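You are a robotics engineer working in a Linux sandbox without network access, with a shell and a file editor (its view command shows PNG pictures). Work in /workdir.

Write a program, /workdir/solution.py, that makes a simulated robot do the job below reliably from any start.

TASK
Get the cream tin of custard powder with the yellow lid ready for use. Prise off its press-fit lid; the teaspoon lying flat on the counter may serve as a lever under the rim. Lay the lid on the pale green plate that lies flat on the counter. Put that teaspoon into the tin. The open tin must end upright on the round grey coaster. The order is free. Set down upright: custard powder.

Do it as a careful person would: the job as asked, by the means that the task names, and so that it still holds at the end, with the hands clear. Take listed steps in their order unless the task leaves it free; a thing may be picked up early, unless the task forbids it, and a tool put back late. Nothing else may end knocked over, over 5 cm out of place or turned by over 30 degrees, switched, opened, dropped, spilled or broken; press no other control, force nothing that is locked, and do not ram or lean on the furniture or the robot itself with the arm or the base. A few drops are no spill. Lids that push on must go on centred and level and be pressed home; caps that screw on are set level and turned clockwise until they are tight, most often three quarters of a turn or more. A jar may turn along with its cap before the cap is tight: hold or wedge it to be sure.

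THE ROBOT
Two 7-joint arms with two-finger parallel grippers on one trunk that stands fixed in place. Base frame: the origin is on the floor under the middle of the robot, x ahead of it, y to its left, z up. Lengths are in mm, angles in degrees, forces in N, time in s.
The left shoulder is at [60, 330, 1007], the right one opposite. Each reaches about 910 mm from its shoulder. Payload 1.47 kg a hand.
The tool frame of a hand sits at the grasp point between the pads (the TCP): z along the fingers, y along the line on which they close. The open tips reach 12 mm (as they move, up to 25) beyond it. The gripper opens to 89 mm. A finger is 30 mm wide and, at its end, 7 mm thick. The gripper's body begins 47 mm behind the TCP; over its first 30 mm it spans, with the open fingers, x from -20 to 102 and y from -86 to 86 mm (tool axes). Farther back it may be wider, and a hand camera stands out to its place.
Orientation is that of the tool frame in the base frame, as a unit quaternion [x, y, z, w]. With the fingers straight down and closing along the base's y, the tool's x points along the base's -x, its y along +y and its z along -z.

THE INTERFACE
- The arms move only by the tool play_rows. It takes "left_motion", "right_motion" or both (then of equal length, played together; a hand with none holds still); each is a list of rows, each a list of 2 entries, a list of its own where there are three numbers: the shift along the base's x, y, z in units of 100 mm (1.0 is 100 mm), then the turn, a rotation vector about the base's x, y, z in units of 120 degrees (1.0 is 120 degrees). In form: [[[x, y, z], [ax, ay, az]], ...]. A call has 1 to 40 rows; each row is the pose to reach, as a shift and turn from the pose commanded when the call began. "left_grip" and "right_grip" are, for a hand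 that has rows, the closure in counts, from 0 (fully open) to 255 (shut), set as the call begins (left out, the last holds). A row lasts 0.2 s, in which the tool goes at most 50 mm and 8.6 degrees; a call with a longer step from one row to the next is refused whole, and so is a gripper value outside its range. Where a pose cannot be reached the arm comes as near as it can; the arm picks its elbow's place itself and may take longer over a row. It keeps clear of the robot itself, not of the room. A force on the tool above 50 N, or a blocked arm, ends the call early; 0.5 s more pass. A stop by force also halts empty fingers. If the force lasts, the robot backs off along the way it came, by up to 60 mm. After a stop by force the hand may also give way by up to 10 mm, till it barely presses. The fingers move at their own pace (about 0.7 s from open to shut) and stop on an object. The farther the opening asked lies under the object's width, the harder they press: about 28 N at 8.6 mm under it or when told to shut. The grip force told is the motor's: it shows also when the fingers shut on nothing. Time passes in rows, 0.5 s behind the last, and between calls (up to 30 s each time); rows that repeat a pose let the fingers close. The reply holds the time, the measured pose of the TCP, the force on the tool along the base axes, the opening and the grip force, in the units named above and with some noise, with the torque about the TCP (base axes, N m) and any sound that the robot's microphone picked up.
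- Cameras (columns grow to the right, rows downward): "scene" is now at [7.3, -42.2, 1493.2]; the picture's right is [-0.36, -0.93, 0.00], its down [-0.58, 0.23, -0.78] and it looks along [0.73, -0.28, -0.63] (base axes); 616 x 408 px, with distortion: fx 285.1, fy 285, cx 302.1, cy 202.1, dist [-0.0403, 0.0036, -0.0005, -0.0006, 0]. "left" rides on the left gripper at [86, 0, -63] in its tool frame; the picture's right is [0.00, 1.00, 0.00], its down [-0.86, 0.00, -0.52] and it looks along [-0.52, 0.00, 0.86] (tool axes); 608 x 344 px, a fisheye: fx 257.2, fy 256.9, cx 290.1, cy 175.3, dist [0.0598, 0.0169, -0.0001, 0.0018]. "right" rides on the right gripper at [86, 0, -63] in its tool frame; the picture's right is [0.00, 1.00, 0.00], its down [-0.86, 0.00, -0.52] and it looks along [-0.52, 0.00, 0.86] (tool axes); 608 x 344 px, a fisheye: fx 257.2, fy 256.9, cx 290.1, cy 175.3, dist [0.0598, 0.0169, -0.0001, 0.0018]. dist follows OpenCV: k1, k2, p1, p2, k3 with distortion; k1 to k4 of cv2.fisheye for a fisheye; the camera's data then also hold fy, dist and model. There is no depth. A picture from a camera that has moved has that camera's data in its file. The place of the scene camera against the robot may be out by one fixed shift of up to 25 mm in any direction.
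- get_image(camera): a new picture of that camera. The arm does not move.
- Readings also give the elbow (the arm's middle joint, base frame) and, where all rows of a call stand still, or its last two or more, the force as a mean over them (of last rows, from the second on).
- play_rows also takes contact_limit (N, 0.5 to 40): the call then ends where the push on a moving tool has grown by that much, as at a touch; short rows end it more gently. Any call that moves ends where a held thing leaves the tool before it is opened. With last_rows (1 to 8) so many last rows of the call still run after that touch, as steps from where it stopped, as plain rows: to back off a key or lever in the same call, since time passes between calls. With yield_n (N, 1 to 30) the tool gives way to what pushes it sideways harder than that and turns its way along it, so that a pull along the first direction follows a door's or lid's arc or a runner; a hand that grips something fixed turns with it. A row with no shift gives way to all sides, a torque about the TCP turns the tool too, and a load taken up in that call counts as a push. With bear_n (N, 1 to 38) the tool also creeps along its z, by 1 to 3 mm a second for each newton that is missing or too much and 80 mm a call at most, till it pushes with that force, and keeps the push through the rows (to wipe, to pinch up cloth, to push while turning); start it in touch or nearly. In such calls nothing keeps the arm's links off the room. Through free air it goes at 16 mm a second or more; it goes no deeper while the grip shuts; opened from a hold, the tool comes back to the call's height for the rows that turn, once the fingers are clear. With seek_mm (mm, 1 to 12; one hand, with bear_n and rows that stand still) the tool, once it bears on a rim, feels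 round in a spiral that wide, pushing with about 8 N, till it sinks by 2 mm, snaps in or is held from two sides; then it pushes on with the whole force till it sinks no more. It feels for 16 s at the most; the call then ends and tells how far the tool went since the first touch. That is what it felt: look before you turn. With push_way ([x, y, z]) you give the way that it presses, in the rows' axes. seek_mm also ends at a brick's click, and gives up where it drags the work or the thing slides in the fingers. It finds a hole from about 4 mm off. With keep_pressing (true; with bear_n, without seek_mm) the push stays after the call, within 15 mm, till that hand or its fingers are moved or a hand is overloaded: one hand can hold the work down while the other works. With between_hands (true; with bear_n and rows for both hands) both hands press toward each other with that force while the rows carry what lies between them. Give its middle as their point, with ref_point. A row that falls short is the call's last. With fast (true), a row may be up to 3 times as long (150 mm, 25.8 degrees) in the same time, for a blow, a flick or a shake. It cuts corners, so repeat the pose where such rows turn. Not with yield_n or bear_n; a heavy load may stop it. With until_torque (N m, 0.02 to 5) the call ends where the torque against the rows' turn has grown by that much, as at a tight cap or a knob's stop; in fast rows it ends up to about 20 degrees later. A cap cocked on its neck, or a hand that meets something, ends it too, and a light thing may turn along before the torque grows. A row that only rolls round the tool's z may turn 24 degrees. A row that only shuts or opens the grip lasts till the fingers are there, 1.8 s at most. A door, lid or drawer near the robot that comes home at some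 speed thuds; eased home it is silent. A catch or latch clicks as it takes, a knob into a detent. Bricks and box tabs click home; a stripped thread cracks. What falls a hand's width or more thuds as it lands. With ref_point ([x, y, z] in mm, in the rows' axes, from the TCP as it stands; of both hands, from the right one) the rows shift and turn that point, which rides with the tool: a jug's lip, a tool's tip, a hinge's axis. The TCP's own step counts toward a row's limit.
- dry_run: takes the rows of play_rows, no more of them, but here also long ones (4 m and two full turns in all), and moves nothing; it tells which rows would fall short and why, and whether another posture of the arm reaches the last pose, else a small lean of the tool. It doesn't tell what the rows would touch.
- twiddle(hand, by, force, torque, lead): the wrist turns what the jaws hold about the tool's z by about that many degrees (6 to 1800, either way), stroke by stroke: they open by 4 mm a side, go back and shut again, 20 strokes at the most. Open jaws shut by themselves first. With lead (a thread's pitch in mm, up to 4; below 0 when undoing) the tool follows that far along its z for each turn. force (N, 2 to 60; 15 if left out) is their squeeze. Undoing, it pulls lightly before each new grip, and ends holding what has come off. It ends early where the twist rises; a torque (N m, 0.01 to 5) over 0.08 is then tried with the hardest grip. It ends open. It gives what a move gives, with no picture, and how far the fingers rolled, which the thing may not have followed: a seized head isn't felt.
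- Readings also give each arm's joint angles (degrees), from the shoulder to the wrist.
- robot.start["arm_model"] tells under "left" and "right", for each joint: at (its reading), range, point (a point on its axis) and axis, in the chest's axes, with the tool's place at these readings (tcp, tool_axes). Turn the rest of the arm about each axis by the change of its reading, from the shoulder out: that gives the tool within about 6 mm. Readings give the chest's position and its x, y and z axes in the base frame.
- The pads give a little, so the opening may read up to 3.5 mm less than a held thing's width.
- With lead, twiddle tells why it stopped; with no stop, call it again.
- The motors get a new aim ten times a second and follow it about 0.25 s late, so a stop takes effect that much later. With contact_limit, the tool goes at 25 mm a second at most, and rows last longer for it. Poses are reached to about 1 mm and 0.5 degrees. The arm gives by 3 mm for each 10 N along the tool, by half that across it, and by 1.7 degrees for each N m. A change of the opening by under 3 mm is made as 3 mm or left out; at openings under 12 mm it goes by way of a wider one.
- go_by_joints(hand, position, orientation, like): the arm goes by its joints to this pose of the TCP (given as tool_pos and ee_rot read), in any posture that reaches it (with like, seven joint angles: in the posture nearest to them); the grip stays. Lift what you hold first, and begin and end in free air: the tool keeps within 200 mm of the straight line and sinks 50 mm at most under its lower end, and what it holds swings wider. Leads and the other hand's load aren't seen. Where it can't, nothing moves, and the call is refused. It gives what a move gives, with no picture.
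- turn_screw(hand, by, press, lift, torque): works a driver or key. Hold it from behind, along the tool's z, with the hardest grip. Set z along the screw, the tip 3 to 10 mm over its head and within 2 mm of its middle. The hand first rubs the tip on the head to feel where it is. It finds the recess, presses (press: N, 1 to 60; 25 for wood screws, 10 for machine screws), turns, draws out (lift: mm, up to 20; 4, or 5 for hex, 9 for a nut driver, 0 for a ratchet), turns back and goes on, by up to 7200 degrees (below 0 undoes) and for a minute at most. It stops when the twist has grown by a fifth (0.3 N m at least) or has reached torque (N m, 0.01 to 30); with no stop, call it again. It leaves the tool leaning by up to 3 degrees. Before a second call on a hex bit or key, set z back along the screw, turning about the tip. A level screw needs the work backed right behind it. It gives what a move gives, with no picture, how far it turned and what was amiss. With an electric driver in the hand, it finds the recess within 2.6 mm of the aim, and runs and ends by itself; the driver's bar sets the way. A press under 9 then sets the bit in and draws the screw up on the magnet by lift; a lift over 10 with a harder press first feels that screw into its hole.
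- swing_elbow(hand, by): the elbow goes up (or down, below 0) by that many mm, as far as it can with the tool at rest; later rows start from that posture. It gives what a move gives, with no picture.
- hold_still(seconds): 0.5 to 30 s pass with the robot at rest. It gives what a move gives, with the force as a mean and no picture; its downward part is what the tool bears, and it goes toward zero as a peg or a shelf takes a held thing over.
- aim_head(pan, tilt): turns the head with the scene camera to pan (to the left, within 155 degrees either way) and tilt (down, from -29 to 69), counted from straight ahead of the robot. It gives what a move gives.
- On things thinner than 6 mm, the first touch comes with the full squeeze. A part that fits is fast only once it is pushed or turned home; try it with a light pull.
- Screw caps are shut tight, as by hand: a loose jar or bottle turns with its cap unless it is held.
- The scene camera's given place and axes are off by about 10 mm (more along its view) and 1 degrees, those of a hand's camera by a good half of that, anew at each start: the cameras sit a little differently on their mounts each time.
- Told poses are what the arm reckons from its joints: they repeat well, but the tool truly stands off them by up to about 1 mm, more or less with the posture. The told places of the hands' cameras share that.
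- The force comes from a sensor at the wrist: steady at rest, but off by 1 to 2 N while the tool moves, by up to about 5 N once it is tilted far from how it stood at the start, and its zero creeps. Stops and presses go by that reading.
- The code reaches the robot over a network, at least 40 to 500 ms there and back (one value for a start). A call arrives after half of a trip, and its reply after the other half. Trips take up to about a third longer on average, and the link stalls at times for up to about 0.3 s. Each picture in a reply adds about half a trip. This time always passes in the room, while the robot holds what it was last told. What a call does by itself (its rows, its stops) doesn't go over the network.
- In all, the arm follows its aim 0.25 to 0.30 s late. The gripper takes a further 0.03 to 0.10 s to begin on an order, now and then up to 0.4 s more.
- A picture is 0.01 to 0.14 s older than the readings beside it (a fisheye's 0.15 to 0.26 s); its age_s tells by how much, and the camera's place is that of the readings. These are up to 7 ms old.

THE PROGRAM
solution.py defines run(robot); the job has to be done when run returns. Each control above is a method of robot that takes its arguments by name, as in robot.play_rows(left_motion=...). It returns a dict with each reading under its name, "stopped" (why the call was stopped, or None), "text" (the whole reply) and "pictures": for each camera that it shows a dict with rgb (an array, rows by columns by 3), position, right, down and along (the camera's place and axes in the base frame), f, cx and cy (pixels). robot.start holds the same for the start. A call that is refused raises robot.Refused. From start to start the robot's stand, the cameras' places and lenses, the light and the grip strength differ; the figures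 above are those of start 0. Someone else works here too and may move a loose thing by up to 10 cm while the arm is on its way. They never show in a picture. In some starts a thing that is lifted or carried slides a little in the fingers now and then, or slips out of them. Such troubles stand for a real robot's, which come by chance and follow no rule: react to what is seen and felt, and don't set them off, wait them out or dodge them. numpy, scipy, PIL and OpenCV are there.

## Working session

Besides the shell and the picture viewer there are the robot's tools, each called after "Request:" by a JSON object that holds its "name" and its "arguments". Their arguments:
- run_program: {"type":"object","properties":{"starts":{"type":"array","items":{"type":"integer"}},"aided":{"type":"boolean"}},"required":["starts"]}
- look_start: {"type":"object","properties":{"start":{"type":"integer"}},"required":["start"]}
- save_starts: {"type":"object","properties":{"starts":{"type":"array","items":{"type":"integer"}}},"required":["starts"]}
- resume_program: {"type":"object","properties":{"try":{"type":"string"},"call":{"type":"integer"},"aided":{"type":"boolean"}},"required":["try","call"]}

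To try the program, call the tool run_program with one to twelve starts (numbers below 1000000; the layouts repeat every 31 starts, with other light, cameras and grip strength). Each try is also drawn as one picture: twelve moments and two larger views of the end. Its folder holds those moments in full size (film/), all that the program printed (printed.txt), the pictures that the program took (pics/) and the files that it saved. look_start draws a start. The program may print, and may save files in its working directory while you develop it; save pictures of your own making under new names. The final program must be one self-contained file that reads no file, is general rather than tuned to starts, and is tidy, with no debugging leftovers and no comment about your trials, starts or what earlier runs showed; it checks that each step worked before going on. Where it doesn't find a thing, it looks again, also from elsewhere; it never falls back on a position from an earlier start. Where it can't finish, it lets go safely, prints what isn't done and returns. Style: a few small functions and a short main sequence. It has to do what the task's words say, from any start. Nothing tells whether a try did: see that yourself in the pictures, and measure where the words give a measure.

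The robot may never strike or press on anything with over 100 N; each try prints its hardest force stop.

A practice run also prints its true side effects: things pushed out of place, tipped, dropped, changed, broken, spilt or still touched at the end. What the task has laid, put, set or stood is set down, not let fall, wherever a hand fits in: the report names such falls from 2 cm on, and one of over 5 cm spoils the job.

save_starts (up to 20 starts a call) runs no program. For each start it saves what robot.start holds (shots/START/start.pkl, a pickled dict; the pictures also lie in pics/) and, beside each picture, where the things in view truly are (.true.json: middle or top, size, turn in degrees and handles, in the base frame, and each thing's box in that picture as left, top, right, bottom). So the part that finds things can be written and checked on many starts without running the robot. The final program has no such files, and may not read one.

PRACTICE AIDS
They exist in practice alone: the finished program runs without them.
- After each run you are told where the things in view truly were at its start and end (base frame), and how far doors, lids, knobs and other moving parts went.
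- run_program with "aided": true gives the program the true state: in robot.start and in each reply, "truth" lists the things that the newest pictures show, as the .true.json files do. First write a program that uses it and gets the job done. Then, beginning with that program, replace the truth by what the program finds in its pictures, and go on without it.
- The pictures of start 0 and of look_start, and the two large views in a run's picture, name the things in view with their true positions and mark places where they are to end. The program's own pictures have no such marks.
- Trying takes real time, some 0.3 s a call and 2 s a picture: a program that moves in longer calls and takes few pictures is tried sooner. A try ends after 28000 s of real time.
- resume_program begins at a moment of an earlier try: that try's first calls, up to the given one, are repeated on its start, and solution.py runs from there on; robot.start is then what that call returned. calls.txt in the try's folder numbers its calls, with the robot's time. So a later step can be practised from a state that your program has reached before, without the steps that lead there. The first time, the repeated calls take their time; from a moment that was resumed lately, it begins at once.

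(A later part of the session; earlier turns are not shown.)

```bash
cd /workdir && cat dev/main.py
```

```text
"""Open the custard tin, lay its lid on the plate, stand it on the coaster and put the teaspoon in.

Lengths are in mm and angles in degrees. A place is (x, y) in the base frame and a height over the
counter, whose level is measured with the hand cameras. A hand's attitude is a yaw (the way that its
camera side faces) and a tilt (how far its fingers lean from straight down toward that side).
"""
from collections import namedtuple
from contextlib import suppress

import cv2
import numpy as np
from scipy.optimize import least_squares, minimize
from scipy.spatial.transform import Rotation

UP = np.array([0.0, 0.0, 1.0])
USUAL_WORKTOP = 914                     # first guess when the counter's level is measured
WORK_AREA = (300, -620), (700, 320)     # corners of the region in front of the robot that is searched
LOOK_HEIGHT = 205
LOOK_TILT, CAMERA_AHEAD = 31, 41        # at this tilt the camera looks straight down, so far before the TCP
FULL_OPENING = 88.7
LID_WIDTH, TIN_WIDTH, HANDLE_WIDTH = 85.5, 77.2, 10.4
SIDE_GRIP_JOINTS = -12, -15, -2, 143, 92, 85, -128      # elbow high, so that the forearm clears the counter
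ATTEMPTS = 8

# Per arm: lookouts are the y of the search views; survey holds the (yaw, tilt) of the calibration views.
Habits = namedtuple("Habits", "shoulder lowest_yaw look_yaws lookouts survey rest rest_joints")
HABITS = {
    "left": Habits((60, 330), 140, (270, 330), (30, -170, 230), ((180, 0), (270, 55), (360, 0), (360, 35)),
                   (400, 200, 235), None),
    "right": Habits((60, -330), -165, (0, -90), (-300, -500, -100), ((180, 0), (90, 35), (0, 0), (-90, 35)),
                    (400, -380, 235), (0, -20, -8, 118, 0, 52, -5)),
}

# A thing's outline is looked for at each of its heights; a fit counts from the score "sure" on.
Thing = namedtuple("Thing", "name shade heights radius sure")
LID = Thing("lid", "yellow", (128, 21), 39, 0.55)
PLATE = Thing("plate", "grey", (16,), 89, 0.38)
COASTER = Thing("coaster", "slate", (5,), 45, 0.5)
MOUTH = Thing("open tin", "bare metal", (129,), 39, 0.48)
SPOON = Thing("teaspoon", "dark metal", (4,), None, 0.62)


class Trouble(Exception):
    """A step did not go as it should."""


def heading(yaw):
    return np.array([np.cos(np.radians(yaw)), np.sin(np.radians(yaw)), 0.0])


def attitude(yaw, tilt):
    return Rotation.from_euler("ZYX", [yaw, -tilt, 180], degrees=True)


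def above(place, height):
    return np.array([place[0], place[1], height])


def gap(a, b):
    return np.hypot(a[0] - b[0], a[1] - b[1])


def toward(start, goal, most):
    """The place, level with start, that is at most so far on the way to goal."""
    return start + (above(goal, start[2]) - start) * most / max(gap(start, goal), most)


def ramp(x, zero, one):
    return np.clip((x - zero) / (one - zero), 0, 1)


def grid(low, high, height, step):
    x, y = np.meshgrid(np.arange(low[0], high[0], step), np.arange(low[1], high[1], step), indexing="ij")
    return np.dstack([x, y, np.full(x.shape, float(height))])


# ---- Cameras

class View:
    """A picture of a hand's fisheye camera. mount: the camera's shift and turn, and the counter's level."""
    ANGLES = np.linspace(0, 1.45, 600)

    def __init__(self, picture, mount):
        axes = np.c_[picture["right"], picture["down"], picture["along"]]
        self.rgb = picture["rgb"]
        self.place = picture["position"] + axes @ mount[:3] - mount[6] * UP
        self.axes = axes @ Rotation.from_rotvec(mount[3:6], degrees=True).as_matrix()
        self.focal = np.array([picture["f"], picture["fy"]])
        self.centre = np.array([picture["cx"], picture["cy"]])
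        self.radii = self.ANGLES * np.polyval([*picture["dist"][::-1], 1], self.ANGLES ** 2)

    def pixels(self, places):
        local = (places - self.place) @ self.axes
        off_axis = np.maximum(np.linalg.norm(local[..., :2], axis=-1), 1e-6)
        radius = np.interp(np.arctan2(off_axis, local[..., 2]), self.ANGLES, self.radii)
        return local[..., :2] * (radius / off_axis)[..., None] * self.focal + self.centre

    def on_counter(self, pixels):
        flat = (pixels - self.centre) / self.focal
        radius = np.maximum(np.linalg.norm(flat, axis=-1), 1e-6)
        angle = np.interp(radius, self.radii, self.ANGLES)
        rays = np.c_[flat * (np.sin(angle) / radius)[:, None], np.cos(angle)] @ self.axes.T
        return self.place[:2] - rays[:, :2] * self.place[2] / rays[:, 2:]

    def sample(self, image, places):
        at = self.pixels(places).astype(np.float32)
        return cv2.remap(image, at[..., 0], at[..., 1], cv2.INTER_LINEAR, borderValue=(np.nan,) * 4)


def speckle(view, plane):
    """The fine pattern of the counter, as seen from straight above."""
    flat = view.sample(np.log(view.rgb.astype(np.float32).mean(2) + 10), plane)
    known = np.isfinite(flat)
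    flat = np.where(known, flat, np.nanmean(flat))
    return np.where(known, cv2.GaussianBlur(flat, (0, 0), 1) - cv2.GaussianBlur(flat, (0, 0), 4), 0)


def common_pixels(one, two, plane, reach, half=12):
    """The pixels at which two views show the same bits of the counter."""
    def summit(v):
        return 0.5 * (v[0] - v[2]) / min(v[0] - 2 * v[1] + v[2], -1e-9)

    a, b = speckle(one, plane), speckle(two, plane)
    step, wide, pairs = plane[1, 0, 0] - plane[0, 0, 0], half + reach, []
    for i in range(wide, a.shape[0] - wide, half + 4):
        for j in range(wide, a.shape[1] - wide, half + 4):
            patch = a[i - half:i + half + 1, j - half:j + half + 1]
            fit = cv2.matchTemplate(b[i - wide:i + wide + 1, j - wide:j + wide + 1], patch, cv2.TM_CCOEFF_NORMED)
            k, m = np.unravel_index(fit.argmax(), fit.shape)
            if patch.all() and fit[k, m] > 0.7 and 0 < min(k, m) and max(k, m) < 2 * reach:
                shift = k - reach + summit(fit[k - 1:k + 2, m]), m - reach + summit(fit[k, m - 1:m + 2]), 0
                pairs.append((plane[i, j], plane[i, j] + step * np.array(shift)))
    pairs = np.reshape(pairs, (-1, 2, 3))
    return one.pixels(pairs[:, 0]), two.pixels(pairs[:, 1])


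def fit_mount(pictures, middle, mount):
    """The mount that makes several pictures of the counter round middle agree."""
    def misfit(trial):
        views = [View(picture, trial) for picture in pictures]
        gaps = [views[i].on_counter(a) - views[j].on_counter(b) for i, j, a, b in shared]
        return np.r_[np.concatenate(gaps).ravel(), trial[:3] / 30, trial[3:6] / 3]

    plane = grid(middle[:2] - (170, 300), middle[:2] + (240, 300), 0, 1.5)
    for reach in (22, 8, 4):
        views = [View(picture, mount) for picture in pictures]
        shared = [(i, j, *common_pixels(views[i], views[j], plane, reach)) for j in range(len(views)) for i in range(j)]
        if sum(len(pair[2]) for pair in shared) < 20:
            raise Trouble("the counter is not seen well enough")
        for loss, scale in (("soft_l1", 1.0), ("cauchy", 0.4)):
            mount = least_squares(misfit, mount, loss=loss, f_scale=scale).x
    return mount


# ---- Finding things in a picture

def shade_map(view, shade):
    """How well each pixel fits a shade (0 to 1), judged against the counter's own warm colour."""
    rgb = cv2.morphologyEx(view.rgb, cv2.MORPH_OPEN, np.ones((3, 3))) if shade == "dark metal" else view.rgb
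    logs = np.log(cv2.GaussianBlur(rgb.astype(np.float32), (0, 0), 0.7) + 12)
    tones = np.dstack([logs[..., 0] - logs[..., 1], logs[..., 1] - logs[..., 2], logs.mean(2)])
    below = view.sample(tones, grid(view.place[:2] - 160, view.place[:2] + 160, 0, 5)).reshape(-1, 3)
    counter = np.median(below[below[:, 0] >= np.nanpercentile(below[:, 0], 40)], axis=0)
    red, yellow, light = np.moveaxis(tones - counter, 2, 0)
    if shade == "yellow":
        return ramp(yellow, 0.12, 0.4) * ramp(red, 0.3, 0.2)
    if shade == "grey":
        return ramp(red, -0.03, -0.11)
    if shade == "slate":
        return ramp(red, -0.04, -0.11) * ramp(yellow, -0.04, -0.12) * ramp(light, 0.45, 0.2)
    mirroring = np.maximum(ramp(light, -0.7, -1.1), ramp(red, 0.15, 0.3))
    if shade == "bare metal":
        return np.maximum(mirroring, ramp(red + yellow, -0.08, -0.2))
    glare = tones[..., 2] - np.log(cv2.medianBlur(rgb, 91).astype(np.float32) + 12).mean(2)
    return np.maximum(mirroring, ramp(-1.5 * glare - 3 * (red + yellow), 0.3, 0.9))


def polish(score, guess):
    """The best score near a guess, and where it is."""
    options = {"initial_simplex": guess + 2 * np.eye(len(guess) + 1, len(guess)), "xatol": 0.05}
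    fit = minimize(lambda v: -score(*v), guess, method="Nelder-Mead", options=options)
    return -fit.fun, fit.x


def fit_disc(view, shade, radius, plane):
    """Score and place of the circle in the plane with most shade just inside it and least just outside."""
    ways = np.array([heading(yaw) for yaw in np.arange(0, 360, 7.5)])
    height = plane[0, 0, 2]

    def edge(centres, radii):
        return np.nan_to_num(view.sample(shade, centres + radii[0]) * (1 - view.sample(shade, centres + radii[1])))

    def score(x, y, swell):
        radii = radius + swell + np.array([[-1, -2.4, -4], [1, 2.4, 4]])
        return edge(np.array([x, y, height]), radii[..., None, None] * ways).mean() - 0.01 * swell ** 2

    votes = sum(edge(plane, ((radius - 3) * way, (radius + 3) * way)) for way in ways)
    best, (x, y, _) = polish(score, np.r_[plane.reshape(-1, 3)[votes.argmax(), :2], 0])
    return best, np.array([x, y, height, 0])


def spoon_parts(yaw, step):
    """Weights of the handle, the bowl and the strip of counter on either side, on a square round the middle."""
    square = grid((-84, -84), (85, 85), 0, step)
    along, aside = square @ heading(yaw), square @ heading(yaw + 90)
    off_handle = np.maximum(np.abs(aside) - np.interp(along, [-55, 20], [5, 3.2]), np.abs(along + 17) - 50.5)
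    off_bowl = 13 * (np.hypot((along - 49.5) / 18, aside / 12) - 1)
    strip = ramp(np.abs(np.minimum(off_handle, off_bowl) - 8.5), 6.5, 4.5)
    parts = ramp(off_handle, 0.5, -1.5), ramp(off_bowl, 0.5, -1.5), strip * (aside > 0), strip * (aside <= 0)
    return [np.float32(part / part.sum()) for part in parts]


def fit_spoon(view, shade, plane):
    """Score, place and yaw (handle to bowl) of the best spoon shape in the plane with bare counter round it."""
    def likeness(handle, bowl, one_side, other_side):
        return np.sqrt(np.abs(handle * bowl)) * np.abs((1 - one_side) * (1 - other_side)) ** 1.5

    def rough(yaw):
        votes = likeness(*(cv2.filter2D(flat, -1, part)[42:-42, 42:-42] for part in spoon_parts(yaw, 2)))
        return votes.max(), *wide[42:-42, 42:-42].reshape(-1, 3)[votes.argmax(), :2], yaw

    def score(x, y, yaw):
        places = (x, y, height) + square[..., :1] * heading(yaw) + square[..., 1:2] * heading(yaw + 90)
        patch = np.nan_to_num(view.sample(shade, places), nan=0.5)
        return likeness(*((patch * part).sum() for part in parts))

    height, square, parts = plane[0, 0, 2], grid((-84, -84), (85, 85), 0, 1.5), spoon_parts(0, 1.5)
    wide = grid(plane[0, 0, :2] - 84, plane[-1, -1, :2] + 85, height, 2)
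    flat = np.nan_to_num(view.sample(shade, wide), nan=0.5)
    best, (x, y, yaw) = polish(score, np.array(max(rough(yaw) for yaw in range(0, 360, 6))[1:]))
    return best, np.array([x, y, height, yaw])


def locate(view, thing, around, reach):
    """Score and (x, y, height, yaw) of the best fit of a thing within reach of a place."""
    shade = shade_map(view, thing.shade)
    low, high = np.maximum(WORK_AREA[0], around[:2] - reach), np.minimum(WORK_AREA[1], around[:2] + reach)
    planes = [grid(low, high, height, 2) for height in thing.heights]
    fits = [fit_disc(view, shade, thing.radius, plane) if thing.radius else fit_spoon(view, shade, plane)
            for plane in planes]
    return max(fits, key=lambda fit: fit[0])


# ---- An arm with its gripper and camera

class Arm:
    def __init__(self, robot, hand, seen):
        self.robot, self.hand, self.habits = robot, hand, HABITS[hand]
        self.seen = seen                # where each thing was last seen, shared by both arms
        self.reading = robot.start
        self.counter = USUAL_WORKTOP
        self.mount = np.r_[np.zeros(6), USUAL_WORKTOP]
        self.held = None                # width of what the fingers hold
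        self.unladen = 0.0

    def read(self, name):
        return np.array(self.reading[f"{self.hand}_{name}"])

    def place(self):
        return self.read("tool_pos") - self.counter * UP

    def angles(self):
        _, across, along = Rotation.from_quat(self.read("ee_rot")).as_matrix().T
        yaw = (np.degrees(np.arctan2(across[0], -across[1])) - self.habits.lowest_yaw) % 360 + self.habits.lowest_yaw
        return yaw, np.degrees(np.arctan2(along @ heading(yaw), -along[2]))

    def go(self, place, yaw=None, tilt=None, step=40, **touch):
        """Move in a straight line, so many mm a row. Tells whether a touch (contact_limit) ended the move."""
        start = np.r_[self.place(), self.angles()]
        goal = np.r_[place, start[3] if yaw is None else yaw, start[4] if tilt is None else tilt]
        count = int(max(np.linalg.norm((goal - start)[:3]) / step, np.hypot(*(goal - start)[3:]) / 7.5)) + 1
        path = [*np.linspace(start, goal, count + 1)[1:], goal]
        batch = 40 if yaw is None else 22       # a call's turn stays under half a circle
        for first in range(0, len(path), batch):
            here, back = self.place(), Rotation.from_quat(self.read("ee_rot")).inv()
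            rows = [[list((pose[:3] - here) / 100), list((attitude(*pose[3:]) * back).as_rotvec(degrees=True) / 120)]
                    for pose in path[first:first + batch]]
            self.reading = self.robot.play_rows(**{f"{self.hand}_motion": rows}, **touch)
            self.check_hold()
            if self.reading["stopped"]:
                if "as much as was asked" in self.reading["stopped"]:
                    return True
                raise Trouble(self.reading["stopped"])
        if not touch and np.linalg.norm(self.place() - goal[:3]) > 8:
            raise Trouble(f"the {self.hand} arm falls short")
        return False

    def swing(self, place, yaw, tilt, joints):
        """Go by the joints, into a posture near the given one."""
        try:
            self.reading = self.robot.go_by_joints(
                hand=self.hand, position=(place + self.counter * UP).tolist(),
                orientation=attitude(yaw, tilt).as_quat().tolist(), like=list(joints))
        except self.robot.Refused as refusal:
            raise Trouble(str(refusal)) from refusal
        if self.reading["stopped"] or np.abs(self.read("joint angles") - joints).max() > 60:
            raise Trouble(f"the {self.hand} arm did not reach its posture")

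    def rest(self):
        """Go up and out of the other arm's way, with open fingers."""
        if self.held or np.linalg.norm(self.place() - self.habits.rest) < 10:
            return
        with suppress(Trouble):
            self.go(above(self.place(), max(self.place()[2], self.habits.rest[2])))
        self.open(FULL_OPENING)
        if self.habits.rest_joints:
            self.swing(np.array(self.habits.rest), self.habits.look_yaws[0], LOOK_TILT, self.habits.rest_joints)
        else:
            self.go(self.habits.rest, self.habits.look_yaws[0], LOOK_TILT)

    def open(self, width):
        closure = round(255 * max(0, 1 - width / FULL_OPENING))
        still = [[[0, 0, 0], [0, 0, 0]]] * 4
        self.reading = self.robot.play_rows(**{f"{self.hand}_motion": still, f"{self.hand}_grip": closure})

    def load(self):
        """The downward force on the hand, beyond what it bore before its last grip."""
        self.reading = self.robot.hold_still(seconds=0.5)
        return -self.read("wrist_force")[2] - self.unladen

    def grip(self, width):
        self.unladen += self.load()
        self.open(0)
        self.held = width
        self.check_hold()

    def check_hold(self):
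        if self.held and abs(self.read("opening") - self.held) > 4.5:
            self.held = None
            raise Trouble(f"the {self.hand} hand does not hold what it should")

    def release(self):
        """Open the fingers a little and draw them back along their length."""
        self.held = None
        self.open(self.read("opening") + 13)
        yaw, tilt = self.angles()
        with suppress(Trouble):
            self.go(self.place() - 80 * attitude(yaw, tilt).apply(UP), step=20)

    def set_down(self):
        """Lower what is held till it touches, and let go of it."""
        lowest = 58 if self.angles()[1] > 70 else 12
        if not self.go(above(self.place(), lowest), step=3, contact_limit=3):
            self.load()
        self.release()

    def let_go(self):
        """Put down whatever is held and get clear."""
        with suppress(Trouble):
            if self.held:
                self.set_down()
        with suppress(Trouble):
            if self.held or self.place()[2] < LOOK_HEIGHT - 10:
                self.release()

    def picture(self):
        return self.robot.get_image(camera=self.hand)["pictures"][self.hand]

    def calibrate(self):
        """Measure the camera's mount and the counter's level from four views of the counter."""
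        middle, pictures = np.array([440, self.habits.lookouts[0], 225]), []
        for yaw, tilt in self.habits.survey:
            self.go(middle - 1.5 * tilt * heading(yaw), yaw, tilt)
            pictures.append(self.picture())
        self.mount = fit_mount(pictures, middle, self.mount)

    def look_at(self, place, yaw, height=LOOK_HEIGHT):
        """Bring the camera over a place, or as near to that as reach and the back of the counter allow."""
        over = above((min(place[0], 590), place[1]), height) - CAMERA_AHEAD * heading(yaw)
        self.go(toward(above(self.habits.shoulder, height), over, 690), yaw, LOOK_TILT)

    def glance(self, thing, around, reach=150):
        return locate(View(self.picture(), self.mount), thing, np.array(around), reach)

    def confirm(self, thing, within):
        """Look again from here; the thing has to be where it was."""
        before = self.seen[thing]
        score, place = self.glance(thing, before)
        if score < thing.sure:
            raise Trouble(f"the {thing.name} is not seen where it was")
        self.seen[thing] = place
        if gap(place, before) > within:
            raise Trouble(f"the {thing.name} has moved")
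        return place

    def find(self, thing):
        """Look where the thing was last seen, then all over the counter, till it is seen from above."""
        yaws = self.habits.look_yaws
        aims = [(self.seen[thing], yaw) for yaw in yaws if thing in self.seen]
        aims += [((x, y), yaw) for x, yaw in zip((470, 560), yaws) for y in self.habits.lookouts]
        for aim, yaw in aims:
            for _ in range(3):
                self.look_at(aim, yaw)
                score, place = self.glance(thing, aim)
                if gap(place, aim) < 20 and score >= thing.sure:
                    self.seen[thing] = place
                    return place
                if gap(place, aim) < 20 or score < 0.7 * thing.sure:
                    break
                aim = place
        raise Trouble(f"the {thing.name} is not found")


# ---- The steps

def side_yaw(place):
    """The yaw of a grip from the side that leaves the right wrist room in front of its shoulder."""
    x, y = np.subtract(place[:2], HABITS["right"].shoulder)
    far, hand, room = np.hypot(x, y), 335, 322
    return np.degrees(np.arctan2(y, x) + np.arccos(min(1, (far ** 2 + hand ** 2 - room ** 2) / (2 * far * hand))))


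def hold_tin(left, right, top):
    """The right hand grips the tin from the side, while the left camera watches its top."""
    yaw = side_yaw(right.seen[top])
    right.swing(above(right.seen[top], LOOK_HEIGHT + 10) - 130 * heading(yaw), yaw, 90, SIDE_GRIP_JOINTS)
    tin = left.find(top)
    yaw = side_yaw(tin)
    right.go(above(tin, LOOK_HEIGHT - 20) - 120 * heading(yaw), yaw, 90)
    right.go(above(tin, 70) - 85 * heading(yaw))
    tin = left.confirm(top, within=10)
    right.go(above(tin, 70) - 75 * heading(yaw))
    right.go(above(tin, 70) - 5 * heading(yaw), step=15)
    right.grip(TIN_WIDTH)


def take_lid(left):
    """Straddle the lid, which only just fits between the fingers, grip its rim and work it upward."""
    lid = left.seen[LID]
    yaw = side_yaw(lid) + 180
    left.go(above(lid, lid[2] + 46) - CAMERA_AHEAD * heading(yaw), yaw, LOOK_TILT)
    lid = left.confirm(LID, within=12)
    for nudge in (0, 1.5, -1.5, 3, -3):
        place = lid[:3] + 2 * UP + nudge * heading(yaw + 90)
        left.go(place + 30 * UP)
        left.go(place, step=5, contact_limit=5)
        if left.place()[2] < place[2] + 7:
            break
        left.go(left.place() + 12 * UP)
    else:
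        raise Trouble("the fingers do not pass the lid")
    left.grip(LID_WIDTH)
    if left.go(place + 40 * UP, step=2.5, contact_limit=38) or left.load() > 2:
        left.go(place, step=10, contact_limit=40)
        raise Trouble("the lid does not come off")


def lay_lid(left):
    plate = left.seen[PLATE]
    left.go(toward(left.place(), plate, 100), step=25)
    for _ in range(4):
        left.go(above(plate, 62), step=25)
        score, place = left.glance(PLATE, plate)
        if score >= PLATE.sure and gap(place, plate) < 6:
            return left.set_down()
        plate = left.seen[PLATE] = place if score >= PLATE.sure else left.find(PLATE)
    raise Trouble("the plate does not stay in its place")


def carry_tin(left, right):
    """Carry the tin low, in short stretches, weighing it and looking at the coaster after each."""
    left.look_at(left.seen[COASTER], 290, LOOK_HEIGHT + 80)
    right.go(right.place() + 38 * UP, step=8)
    while True:
        tin = right.seen[MOUTH] = np.r_[above(right.place() + 5 * heading(right.angles()[0]), MOUTH.heights[0]), 0]
        if right.load() < 1.1:
            raise Trouble("the tin has slipped")
        score, place = left.glance(COASTER, left.seen[COASTER])
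        if score >= COASTER.sure and gap(place, left.seen[COASTER]) > 10:
            left.seen[COASTER] = place
        if gap(tin, left.seen[COASTER]) < 3:
            return right.set_down()
        ahead = toward(above(tin, right.place()[2]), left.seen[COASTER], 55)
        right.go(ahead - 5 * heading(side_yaw(ahead)), side_yaw(ahead), 90, step=20)


def take_spoon(right):
    """Pinch the end of the handle, with the fingers leaning toward the bowl."""
    def over_handle(spoon, height):
        yaw = np.clip((spoon[3] + 152) % 360 - 152, -130, 185)
        return above(spoon, height) - 45 * heading(spoon[3]), yaw, 45

    spoon = right.find(SPOON)
    right.go(*over_handle(spoon, LOOK_HEIGHT))
    right.open(33)
    for height in (100, 48):
        if right.go(*over_handle(spoon, height), step=5, contact_limit=5):
            raise Trouble("something is in the way of the teaspoon")
        spoon = right.confirm(SPOON, within=15)
    right.go(*over_handle(spoon, 45))
    right.go(*over_handle(spoon, 18), step=2, contact_limit=3)
    right.grip(HANDLE_WIDTH)


def insert_spoon(right, tin):
    """Turn the spoon bowl down and lower it into the tin till it stands on the bottom."""
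    yaw, tilt, clear = -100, -30, 285
    right.go(right.place() + 30 * UP, step=8)
    right.go(above(right.place(), 170), step=20)
    right.go(above(right.place(), clear), yaw, tilt, step=20)
    right.go(above(tin, clear) + 6 * heading(yaw), step=25)
    right.go(above(right.place(), 113), step=3, contact_limit=2.5)
    if right.place()[2] > 190:
        right.go(above(right.place(), clear))
        raise Trouble("the teaspoon met the rim")
    right.release()


# ---- The goals: each looks, acts if need be, and tells whether the goal is seen to hold

def cameras_calibrated(left, right):
    right.go(HABITS["right"].rest, *HABITS["right"].survey[0])
    for arm in (left, right):
        arm.calibrate()
        arm.rest()
    left.counter = right.counter = (left.mount[6] + right.mount[6]) / 2
    return True


def coaster_found(left, right):
    right.find(COASTER)
    return True


def lid_on_plate(left, right):
    right.rest()
    plate, lid = left.find(PLATE), left.find(LID)
    on_tin = lid[2] == LID.heights[0]
    if not on_tin and gap(lid, plate) < 20:
        return True
    if on_tin:
        hold_tin(left, right, LID)
        right.seen[MOUTH] = lid
    take_lid(left)
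    lay_lid(left)
    left.go(above(left.place(), LOOK_HEIGHT))
    left.seen[LID] = left.seen[PLATE]
    return False


def tin_on_coaster(left, right):
    if not right.held:
        left.rest()
        right.rest()
        tin = right.find(MOUTH)
        right.look_at(tin[:3] - 90 * heading(0), 0)
        score, coaster = right.glance(COASTER, tin, reach=40)
        if score < 0.5 * COASTER.sure:
            coaster = right.find(COASTER)
        if gap(tin, coaster) < 12:
            return True
        right.seen[COASTER] = coaster
        right.rest()
        hold_tin(left, right, MOUTH)
    carry_tin(left, right)
    return False


def spoon_in_tin(left, right):
    left.rest()
    right.rest()
    tin = right.find(MOUTH)
    take_spoon(right)
    insert_spoon(right, tin)
    right.rest()
    tin = right.find(MOUTH)
    return right.glance(SPOON, tin)[0] < SPOON.sure


def achieve(goal, left, right):
    """Work at a goal till it holds; after any trouble let go, get clear and look afresh."""
    for _ in range(ATTEMPTS):
        try:
            if goal(left, right):
                return True
        except Trouble as trouble:
            print(f"{goal.__name__}: {trouble}")
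            left.let_go()
            right.let_go()
    return False


def run(robot):
    seen = {}
    left, right = Arm(robot, "left", seen), Arm(robot, "right", seen)
    goals = lid_on_plate, tin_on_coaster, spoon_in_tin
    done = dict.fromkeys(goals, False)
    if achieve(cameras_calibrated, left, right) and achieve(coaster_found, left, right):
        for goal in goals:
            done[goal] = achieve(goal, left, right)
        for goal in (tin_on_coaster, lid_on_plate):
            done[goal] = done[goal] and achieve(goal, left, right)
    for arm in (left, right):
        arm.let_go()
        with suppress(Trouble):
            arm.rest()
    missing = [goal.__name__.replace("_", " ") for goal in goals if not done[goal]]
    print("Not done: " + ", ".join(missing) if missing else "Done.")
```

```bash
cd /workdir && cat dev/tail.py; ls runs/013_start0 | head -20; cat runs/013_start0/log.txt
```

```text
# ======== dev logging ========
import pickle, builtins, time
def _log(*a): builtins.print(*a, file=open('log.txt', 'a'))
_N = {'lid': 'lid', 'plate': 'side plate', 'coaster': 'slate coaster', 'open tin': 'custard powder tin', 'teaspoon': 'teaspoon'}
_S = {'n': 0, 'truth': []}
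def print(*a): _log('PRINT', *a); builtins.print(*a)
def _picture(self):
    r = self.robot.get_image(camera=self.hand); _S['n'] += 1; _S['truth'] = r.get('truth') or []
    pickle.dump({**self.reading, **r, 'mount': self.mount}, open('p_%03d.pkl' % _S['n'], 'wb'))
    return r['pictures'][self.hand]
Arm.picture = _picture
_glance = Arm.glance
def glance(self, thing, around, **k):
    s, p = _glance(self, thing, around, **k)
    t = [t for t in _S['truth'] if t['name'] == _N[thing.name]]
    _log('SEE', _S['n'], self.hand[0], thing.name.replace(' ', '_'), '%.2f' % s, p.round(1).tolist(), 'err', *(((p[:2] - t[0]['centre'][:2]).round(1).tolist(), t[0]['yaw'], t[0]['foot_top_z']) if t else ('?',)))
    return s, p
Arm.glance = glance
def _wrap(name):
    f = getattr(Arm, name)
    def g(self, *a, **k):
        try: r = f(self, *a, **k); return r
        finally:
            if name != 'go' or 'contact_limit' in k or self.held or self.reading['stopped']:
                w = {LID_WIDTH: 'lid', TIN_WIDTH: 'custard powder tin', HANDLE_WIDTH: 'teaspoon'}.get(self.held)
                t = [t for t in self.reading.get('truth') or [] if t['name'] == w]
                _log(name, self.hand[0], self.reading['t'], self.place().round(1).tolist(), np.round(self.angles()).tolist(), 'F', self.read('wrist_force').tolist(), 'op', self.read('opening'),
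                     'q', self.read('joint angles').round().astype(int).tolist(), (self.reading['stopped'] or '')[29:64], self.reading.get('heard') or '',
                     *((Rotation.from_quat(self.read('ee_rot')).inv().apply(t[0]['centre'] - self.read('tool_pos')).round().tolist(), t[0]['tilt']) if t else ()),
                     *(self.mount.round(1).tolist() if name == 'calibrate' else ()))
    setattr(Arm, name, g)
for _n in ('go', 'swing', 'grip', 'load', 'release', 'calibrate'): _wrap(_n)
calls.txt
film
film.png
log.txt
p_001.pkl
p_002.pkl
p_003.pkl
p_004.pkl
p_005.pkl
p_006.pkl
p_007.pkl
p_008.pkl
p_009.pkl
p_010.pkl
p_011.pkl
p_012.pkl
p_013.pkl
p_014.pkl
p_015.pkl
p_016.pkl
calibrate l 15.8 [386.8, 29.7, 224.6] [360.0, 35.0] F [0.2, 0.2, 0.2] op 88.7 q [-4, -37, 43, 124, 4, 56, 38]   -1.4 4.6 -12.5 -0.5 0.4 0.3 914.9
calibrate r 37.6 [439.7, -247.1, 224.8] [-90.0, 35.0] F [0.0, -0.3, -0.5] op 88.7 q [-4, -7, 33, 100, -27, 103, 116]   6.6 2.6 0.0 -0.1 0.4 0.2 914.0
swing r 45.7 [399.5, -380.6, 235.4] [-0.0, 31.0] F [0.1, 0.1, -0.3] op 88.7 q [-12, -49, 0, 138, 7, 61, -14]  
SEE 9 r coaster 0.80 [529.7, -400.2, 5.0, 0.0] err [-0.3, -0.2] -90.0 [915.0, 921.0]
SEE 10 r coaster 0.88 [530.0, -399.3, 5.0, 0.0] err [0.0, 0.7] -90.0 [915.0, 921.0]
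swing r 53.8 [399.8, -380.2, 235.0] [-0.0, 31.0] F [0.4, 0.4, -0.2] op 88.7 q [-12, -49, 0, 138, 7, 61, -14]  
SEE 11 l plate 0.73 [500.1, 98.9, 16.0, 0.0] err [0.1, -1.1] -90.0 [915.0, 933.0]
SEE 12 l plate 0.83 [500.1, 98.8, 16.0, 0.0] err [0.1, -1.2] -90.0 [915.0, 933.0]
SEE 13 l lid 0.51 [498.0, -92.8, 128.0, 0.0] err [-2.0, 7.2] -90.0 [1026.0, 1044.0]
SEE 14 l lid 0.91 [499.7, -100.4, 128.0, 0.0] err [-0.3, -0.4] -90.0 [1026.0, 1044.0]
swing r 65.4 [449.9, -220.5, 215.0] [68.0, 90.0] F [-0.2, 0.3, 1.2] op 88.7 q [-14, -25, -7, 148, 89, 86, -123]  
SEE 15 l lid 0.91 [499.6, -100.6, 128.0, 0.0] err [-0.4, -0.6] -90.0 [1026.0, 1044.0]
SEE 16 l lid 0.91 [499.7, -100.6, 128.0, 0.0] err [-0.3, -0.6] -90.0 [1026.0, 1044.0]
load r 75.2 [497.5, -104.9, 69.6] [68.0, 90.0] F [-0.2, -0.1, 1.2] op 88.7 q [-2, 2, 4, 146, 111, 78, -151]  
grip r 76.9 [497.5, -105.1, 69.6] [68.0, 90.0] F [0.0, 0.0, 1.2] op 77.6 q [-2, 2, 4, 146, 111, 78, -151]   [-6.0, 0.0, 6.0] 0
SEE 17 l lid 0.91 [499.2, -100.1, 128.0, 0.0] err [-0.8, -0.1] -90.0 [1026.0, 1044.0]
go l 82.8 [499.1, -99.5, 130.0] [247.0, 31.0] F [0.2, 0.3, 0.5] op 88.7 q [45, 21, -14, 83, 38, 74, -91]  
load l 84.0 [499.2, -99.5, 130.1] [248.0, 31.0] F [0.2, 0.4, 0.6] op 88.7 q [45, 21, -14, 83, 38, 74, -90]  
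grip l 85.7 [499.4, -99.3, 130.7] [248.0, 31.0] F [0.6, -0.6, 2.8] op 85.7 q [45, 22, -14, 83, 38, 75, -90]   [-5.0, 0.0, 9.0] 0
go l 89.8 [498.9, -100.4, 169.3] [248.0, 31.0] F [0.3, 0.2, 0.3] op 85.7 q [44, 22, -14, 76, 37, 80, -87]  pop [-5.0, -0.0, 9.0] 1
load l 91.0 [498.8, -100.4, 169.3] [248.0, 31.0] F [0.3, 0.2, 0.3] op 85.7 q [44, 22, -14, 76, 37, 80, -87]   [-5.0, -0.0, 9.0] 1
go l 92.9 [499.1, -0.5, 169.4] [248.0, 31.0] F [0.4, 0.2, 0.2] op 85.7 q [38, 11, -16, 90, 35, 81, -96]   [-5.0, -0.0, 9.0] 1
go l 95.0 [500.6, 99.7, 61.5] [248.0, 31.0] F [0.2, 0.3, 0.5] op 85.7 q [32, 8, -19, 110, 35, 72, -113]   [-5.0, -1.0, 9.0] 1
SEE 18 l plate 0.59 [500.0, 99.6, 16.0, 0.0] err [-0.0, -0.4] -90.0 [915.0, 933.0]
go l 99.1 [500.5, 98.8, 25.5] [248.0, 31.0] F [0.2, 0.3, 0.7] op 85.7 q [32, 10, -18, 113, 37, 67, -116] : the force on the tool changed by   [-5.0, 1.0, 9.0] 1
release l 102.6 [516.8, 137.8, 93.9] [248.0, 31.0] F [0.2, 0.1, 0.5] op 88.7 q [28, 8, -20, 104, 34, 79, -114]  
SEE 19 l plate 0.83 [499.8, 99.1, 16.0, 0.0] err [-0.2, -0.9] -90.0 [915.0, 933.0]
SEE 20 l lid 0.88 [499.3, 97.3, 21.0, 0.0] err [-0.7, -1.7] -90.0 [920.0, 938.0]
go r 113.0 [497.4, -104.8, 108.0] [68.0, 90.0] F [-0.2, 0.2, -1.3] op 77.2 q [-1, -5, 4, 146, 110, 75, -144]   [-34.0, -0.0, 5.0] 0
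load r 114.2 [497.6, -105.3, 107.7] [68.0, 90.0] F [-0.1, -0.2, -1.4] op 77.2 q [-2, -5, 4, 146, 110, 75, -144]   [-34.0, -1.0, 5.0] 0
SEE 21 l coaster 0.53 [527.6, -400.8, 5.0, 0.0] err [-2.4, -0.8] -90.0 [915.0, 921.0]
go r 116.3 [502.5, -159.3, 107.5] [64.0, 90.0] F [-0.2, 0.4, -1.1] op 77.2 q [-6, -6, 0, 148, 106, 78, -144]   [-34.0, 0.0, 5.0] 0
load r 117.5 [502.5, -159.0, 107.5] [64.0, 90.0] F [-0.2, 0.2, -1.1] op 77.2 q [-6, -6, 0, 148, 106, 78, -144]   [-34.0, 0.0, 6.0] 0
SEE 22 l coaster 0.47 [527.2, -400.8, 5.0, 0.0] err [-2.8, -0.8] -90.0 [915.0, 921.0]
go r 119.7 [508.0, -214.2, 107.4] [59.0, 90.0] F [-0.2, 0.3, -1.4] op 77.2 q [-10, -7, -5, 149, 104, 79, -143]   [-34.0, 0.0, 5.0] 0
load r 120.9 [508.0, -214.0, 107.4] [59.0, 90.0] F [-0.1, 0.1, -1.4] op 77.2 q [-10, -7, -4, 149, 104, 79, -143]   [-34.0, 0.0, 5.0] 0
SEE 23 l coaster 0.57 [527.3, -400.6, 5.0, 0.0] err [-2.7, -0.6] -90.0 [915.0, 921.0]
go r 123.1 [512.9, -268.9, 107.3] [52.0, 90.0] F [-0.2, 0.6, -1.4] op 77.2 q [-13, -8, -8, 149, 102, 79, -143]   [-34.0, 0.0, 5.0] 0
load r 124.3 [512.9, -268.7, 107.3] [52.0, 90.0] F [-0.2, 0.8, -1.6] op 77.2 q [-13, -8, -8, 149, 102, 79, -143]   [-34.0, 0.0, 5.0] 0
SEE 24 l coaster 0.37 [528.1, -399.7, 5.0, 0.0] err [-1.9, 0.3] -90.0 [915.0, 921.0]
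go r 126.5 [518.4, -323.6, 107.0] [46.0, 90.0] F [-0.2, 0.5, -1.7] op 77.2 q [-16, -7, -12, 149, 102, 79, -143]   [-34.0, 0.0, 5.0] 0
load r 127.7 [518.4, -323.5, 107.1] [46.0, 90.0] F [0.0, 0.6, -1.7] op 77.2 q [-16, -7, -12, 149, 102, 79, -143]   [-34.0, -1.0, 6.0] 0
SEE 25 l coaster 0.36 [565.4, -333.8, 5.0, 0.0] err [35.4, 66.2] -90.0 [915.0, 921.0]
go r 129.7 [523.6, -377.7, 107.0] [38.0, 90.0] F [0.0, 0.3, -1.9] op 77.2 q [-19, -7, -15, 148, 104, 78, -144]   [-34.0, 0.0, 5.0] 0
load r 130.9 [523.6, -377.6, 107.3] [38.0, 90.0] F [-0.1, 0.1, -1.9] op 77.2 q [-19, -7, -15, 148, 104, 78, -144]   [-34.0, -0.0, 6.0] 0
SEE 26 l coaster 0.36 [573.3, -413.3, 5.0, 0.0] err [43.3, -13.3] -90.0 [915.0, 921.0]
go r 132.6 [525.8, -402.2, 107.6] [34.0, 90.0] F [-0.2, 0.3, -2.0] op 77.2 q [-20, -6, -16, 148, 105, 76, -144]   [-34.0, -0.0, 5.0] 0
load r 133.9 [525.7, -402.0, 107.5] [34.0, 90.0] F [-0.2, 0.2, -2.0] op 77.2 q [-20, -6, -16, 148, 105, 76, -144]   [-34.0, -0.0, 5.0] 0
SEE 27 l coaster 0.32 [529.2, -401.6, 5.0, 0.0] err [-0.8, -1.6] -90.0 [915.0, 921.0]
go r 135.8 [526.1, -402.1, 103.3] [34.0, 90.0] F [0.0, 0.2, -0.1] op 77.2 q [-20, -6, -16, 148, 105, 77, -144] : the force on the tool changed by   [-34.0, 0.0, 6.0] 0
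release r 139.2 [459.4, -447.0, 103.2] [34.0, 90.0] F [0.0, 0.1, 0.4] op 88.7 q [-28, -10, -24, 152, 91, 84, -143]  
swing r 151.6 [399.7, -380.5, 235.5] [-0.0, 31.0] F [0.4, 0.3, -0.3] op 88.7 q [-12, -49, 0, 138, 7, 61, -13]  
SEE 28 r open_tin 0.77 [529.8, -398.8, 129.0, 0.0] err [-0.2, 0.2] -123.0 [921.0, 1047.0]
SEE 29 r coaster 0.43 [531.3, -398.4, 5.0, 0.0] err [1.3, 1.6] -90.0 [915.0, 921.0]
swing r 159.3 [399.3, -379.6, 234.7] [-0.0, 31.0] F [0.2, 0.2, -0.2] op 88.7 q [-11, -49, 0, 138, 6, 61, -13]  
SEE 30 r open_tin 0.77 [530.1, -398.8, 129.0, 0.0] err [0.1, 0.2] -123.0 [921.0, 1047.0]
SEE 31 r teaspoon 0.80 [448.8, -240.7, 4.0, 269.5] err [-1.2, -0.7] -90.0 [915.0, 921.0]
SEE 32 r teaspoon 0.86 [449.2, -240.9, 4.0, 269.7] err [-0.8, -0.9] -90.0 [915.0, 921.0]
go r 176.8 [449.4, -195.5, 100.6] [-91.0, 45.0] F [0.0, -0.5, -0.5] op 33.1 q [-71, -56, 83, 108, 11, 87, 93]  
SEE 33 r teaspoon 0.87 [449.3, -238.2, 4.0, 269.4] err [-0.7, 1.8] -90.0 [915.0, 921.0]
go r 181.0 [449.5, -193.6, 48.2] [-91.0, 45.0] F [-0.1, -0.4, -0.3] op 33.1 q [-71, -58, 88, 113, 14, 82, 96]  
SEE 34 r teaspoon 0.83 [448.9, -237.7, 4.0, 269.5] err [-1.1, 2.3] -90.0 [915.0, 921.0]
go r 185.9 [449.1, -192.9, 28.7] [-91.0, 45.0] F [0.3, -0.5, 0.1] op 33.7 q [-71, -59, 90, 114, 16, 80, 97] ): the force on the tool changed by 
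load r 187.1 [449.2, -192.9, 28.7] [-91.0, 45.0] F [0.3, -0.6, -0.1] op 33.1 q [-71, -59, 90, 114, 16, 80, 97]  
grip r 189.0 [449.2, -192.9, 28.9] [-90.0, 45.0] F [0.0, -0.9, 0.4] op 10.1 q [-71, -59, 89, 114, 16, 80, 97]   [15.0, -1.0, 51.0] 0
go r 190.8 [449.4, -192.5, 59.2] [-90.0, 45.0] F [-0.1, -0.4, -0.9] op 10.1 q [-71, -58, 86, 112, 14, 83, 95]   [15.0, -1.0, 52.0] 0
go r 193.0 [449.1, -192.9, 169.1] [-90.0, 45.0] F [0.0, -0.5, -1.1] op 10.1 q [-72, -53, 78, 100, 7, 95, 90]   [15.0, -0.0, 51.0] 0
go r 196.1 [449.4, -192.9, 285.7] [-100.0, -30.0] F [0.2, 0.2, 0.2] op 10.1 q [-59, -28, 41, 101, 49, 102, 88]   [15.0, -0.0, 51.0] 75
go r 199.1 [529.1, -404.6, 283.8] [-100.0, -30.0] F [0.2, 0.1, 0.1] op 10.1 q [-62, 9, 44, 75, 24, 102, 86]   [16.0, -0.0, 51.0] 75
go r 211.6 [529.4, -404.2, 127.3] [-100.0, -30.0] F [0.3, -0.5, 1.0] op 10.1 q [-62, 3, 40, 106, 28, 80, 72] ): the force on the tool changed by  [16.0, -0.0, 51.0] 74
release r 215.6 [521.7, -443.5, 196.2] [-100.0, -30.0] F [-0.1, 0.2, 0.4] op 22.9 q [-63, 6, 37, 91, 25, 93, 74]  
swing r 221.5 [399.6, -379.9, 235.4] [-0.0, 31.0] F [0.5, 0.2, -0.5] op 88.4 q [-12, -49, 0, 138, 6, 61, -13]  
SEE 35 r open_tin 0.76 [530.3, -398.5, 129.0, 0.0] err [0.3, 0.5] -123.0 [921.0, 1047.0]
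SEE 36 r teaspoon 0.23 [408.7, -508.6, 4.0, 331.4] err [-124.3, -116.6] -98.0 [923.0, 1051.0]
swing r 229.4 [399.9, -380.3, 235.2] [-0.0, 31.0] F [0.4, 0.5, -0.2] op 88.4 q [-11, -49, -1, 138, 6, 61, -13]  
SEE 37 r open_tin 0.76 [530.0, -399.0, 129.0, 0.0] err [0.0, 0.0] -123.0 [921.0, 1047.0]
SEE 38 r coaster 0.46 [530.6, -398.5, 5.0, 0.0] err [0.6, 1.5] -90.0 [915.0, 921.0]
swing r 237.1 [400.7, -379.4, 235.4] [-0.0, 31.0] F [0.6, 0.4, 0.0] op 88.4 q [-11, -49, -1, 138, 6, 61, -13]  
SEE 39 l plate 0.82 [499.9, 99.1, 16.0, 0.0] err [-0.1, -0.9] -90.0 [915.0, 933.0]
SEE 40 l lid 0.87 [499.2, 97.3, 21.0, 0.0] err [-0.8, -1.7] -90.0 [920.0, 938.0]
PRINT Done.
```

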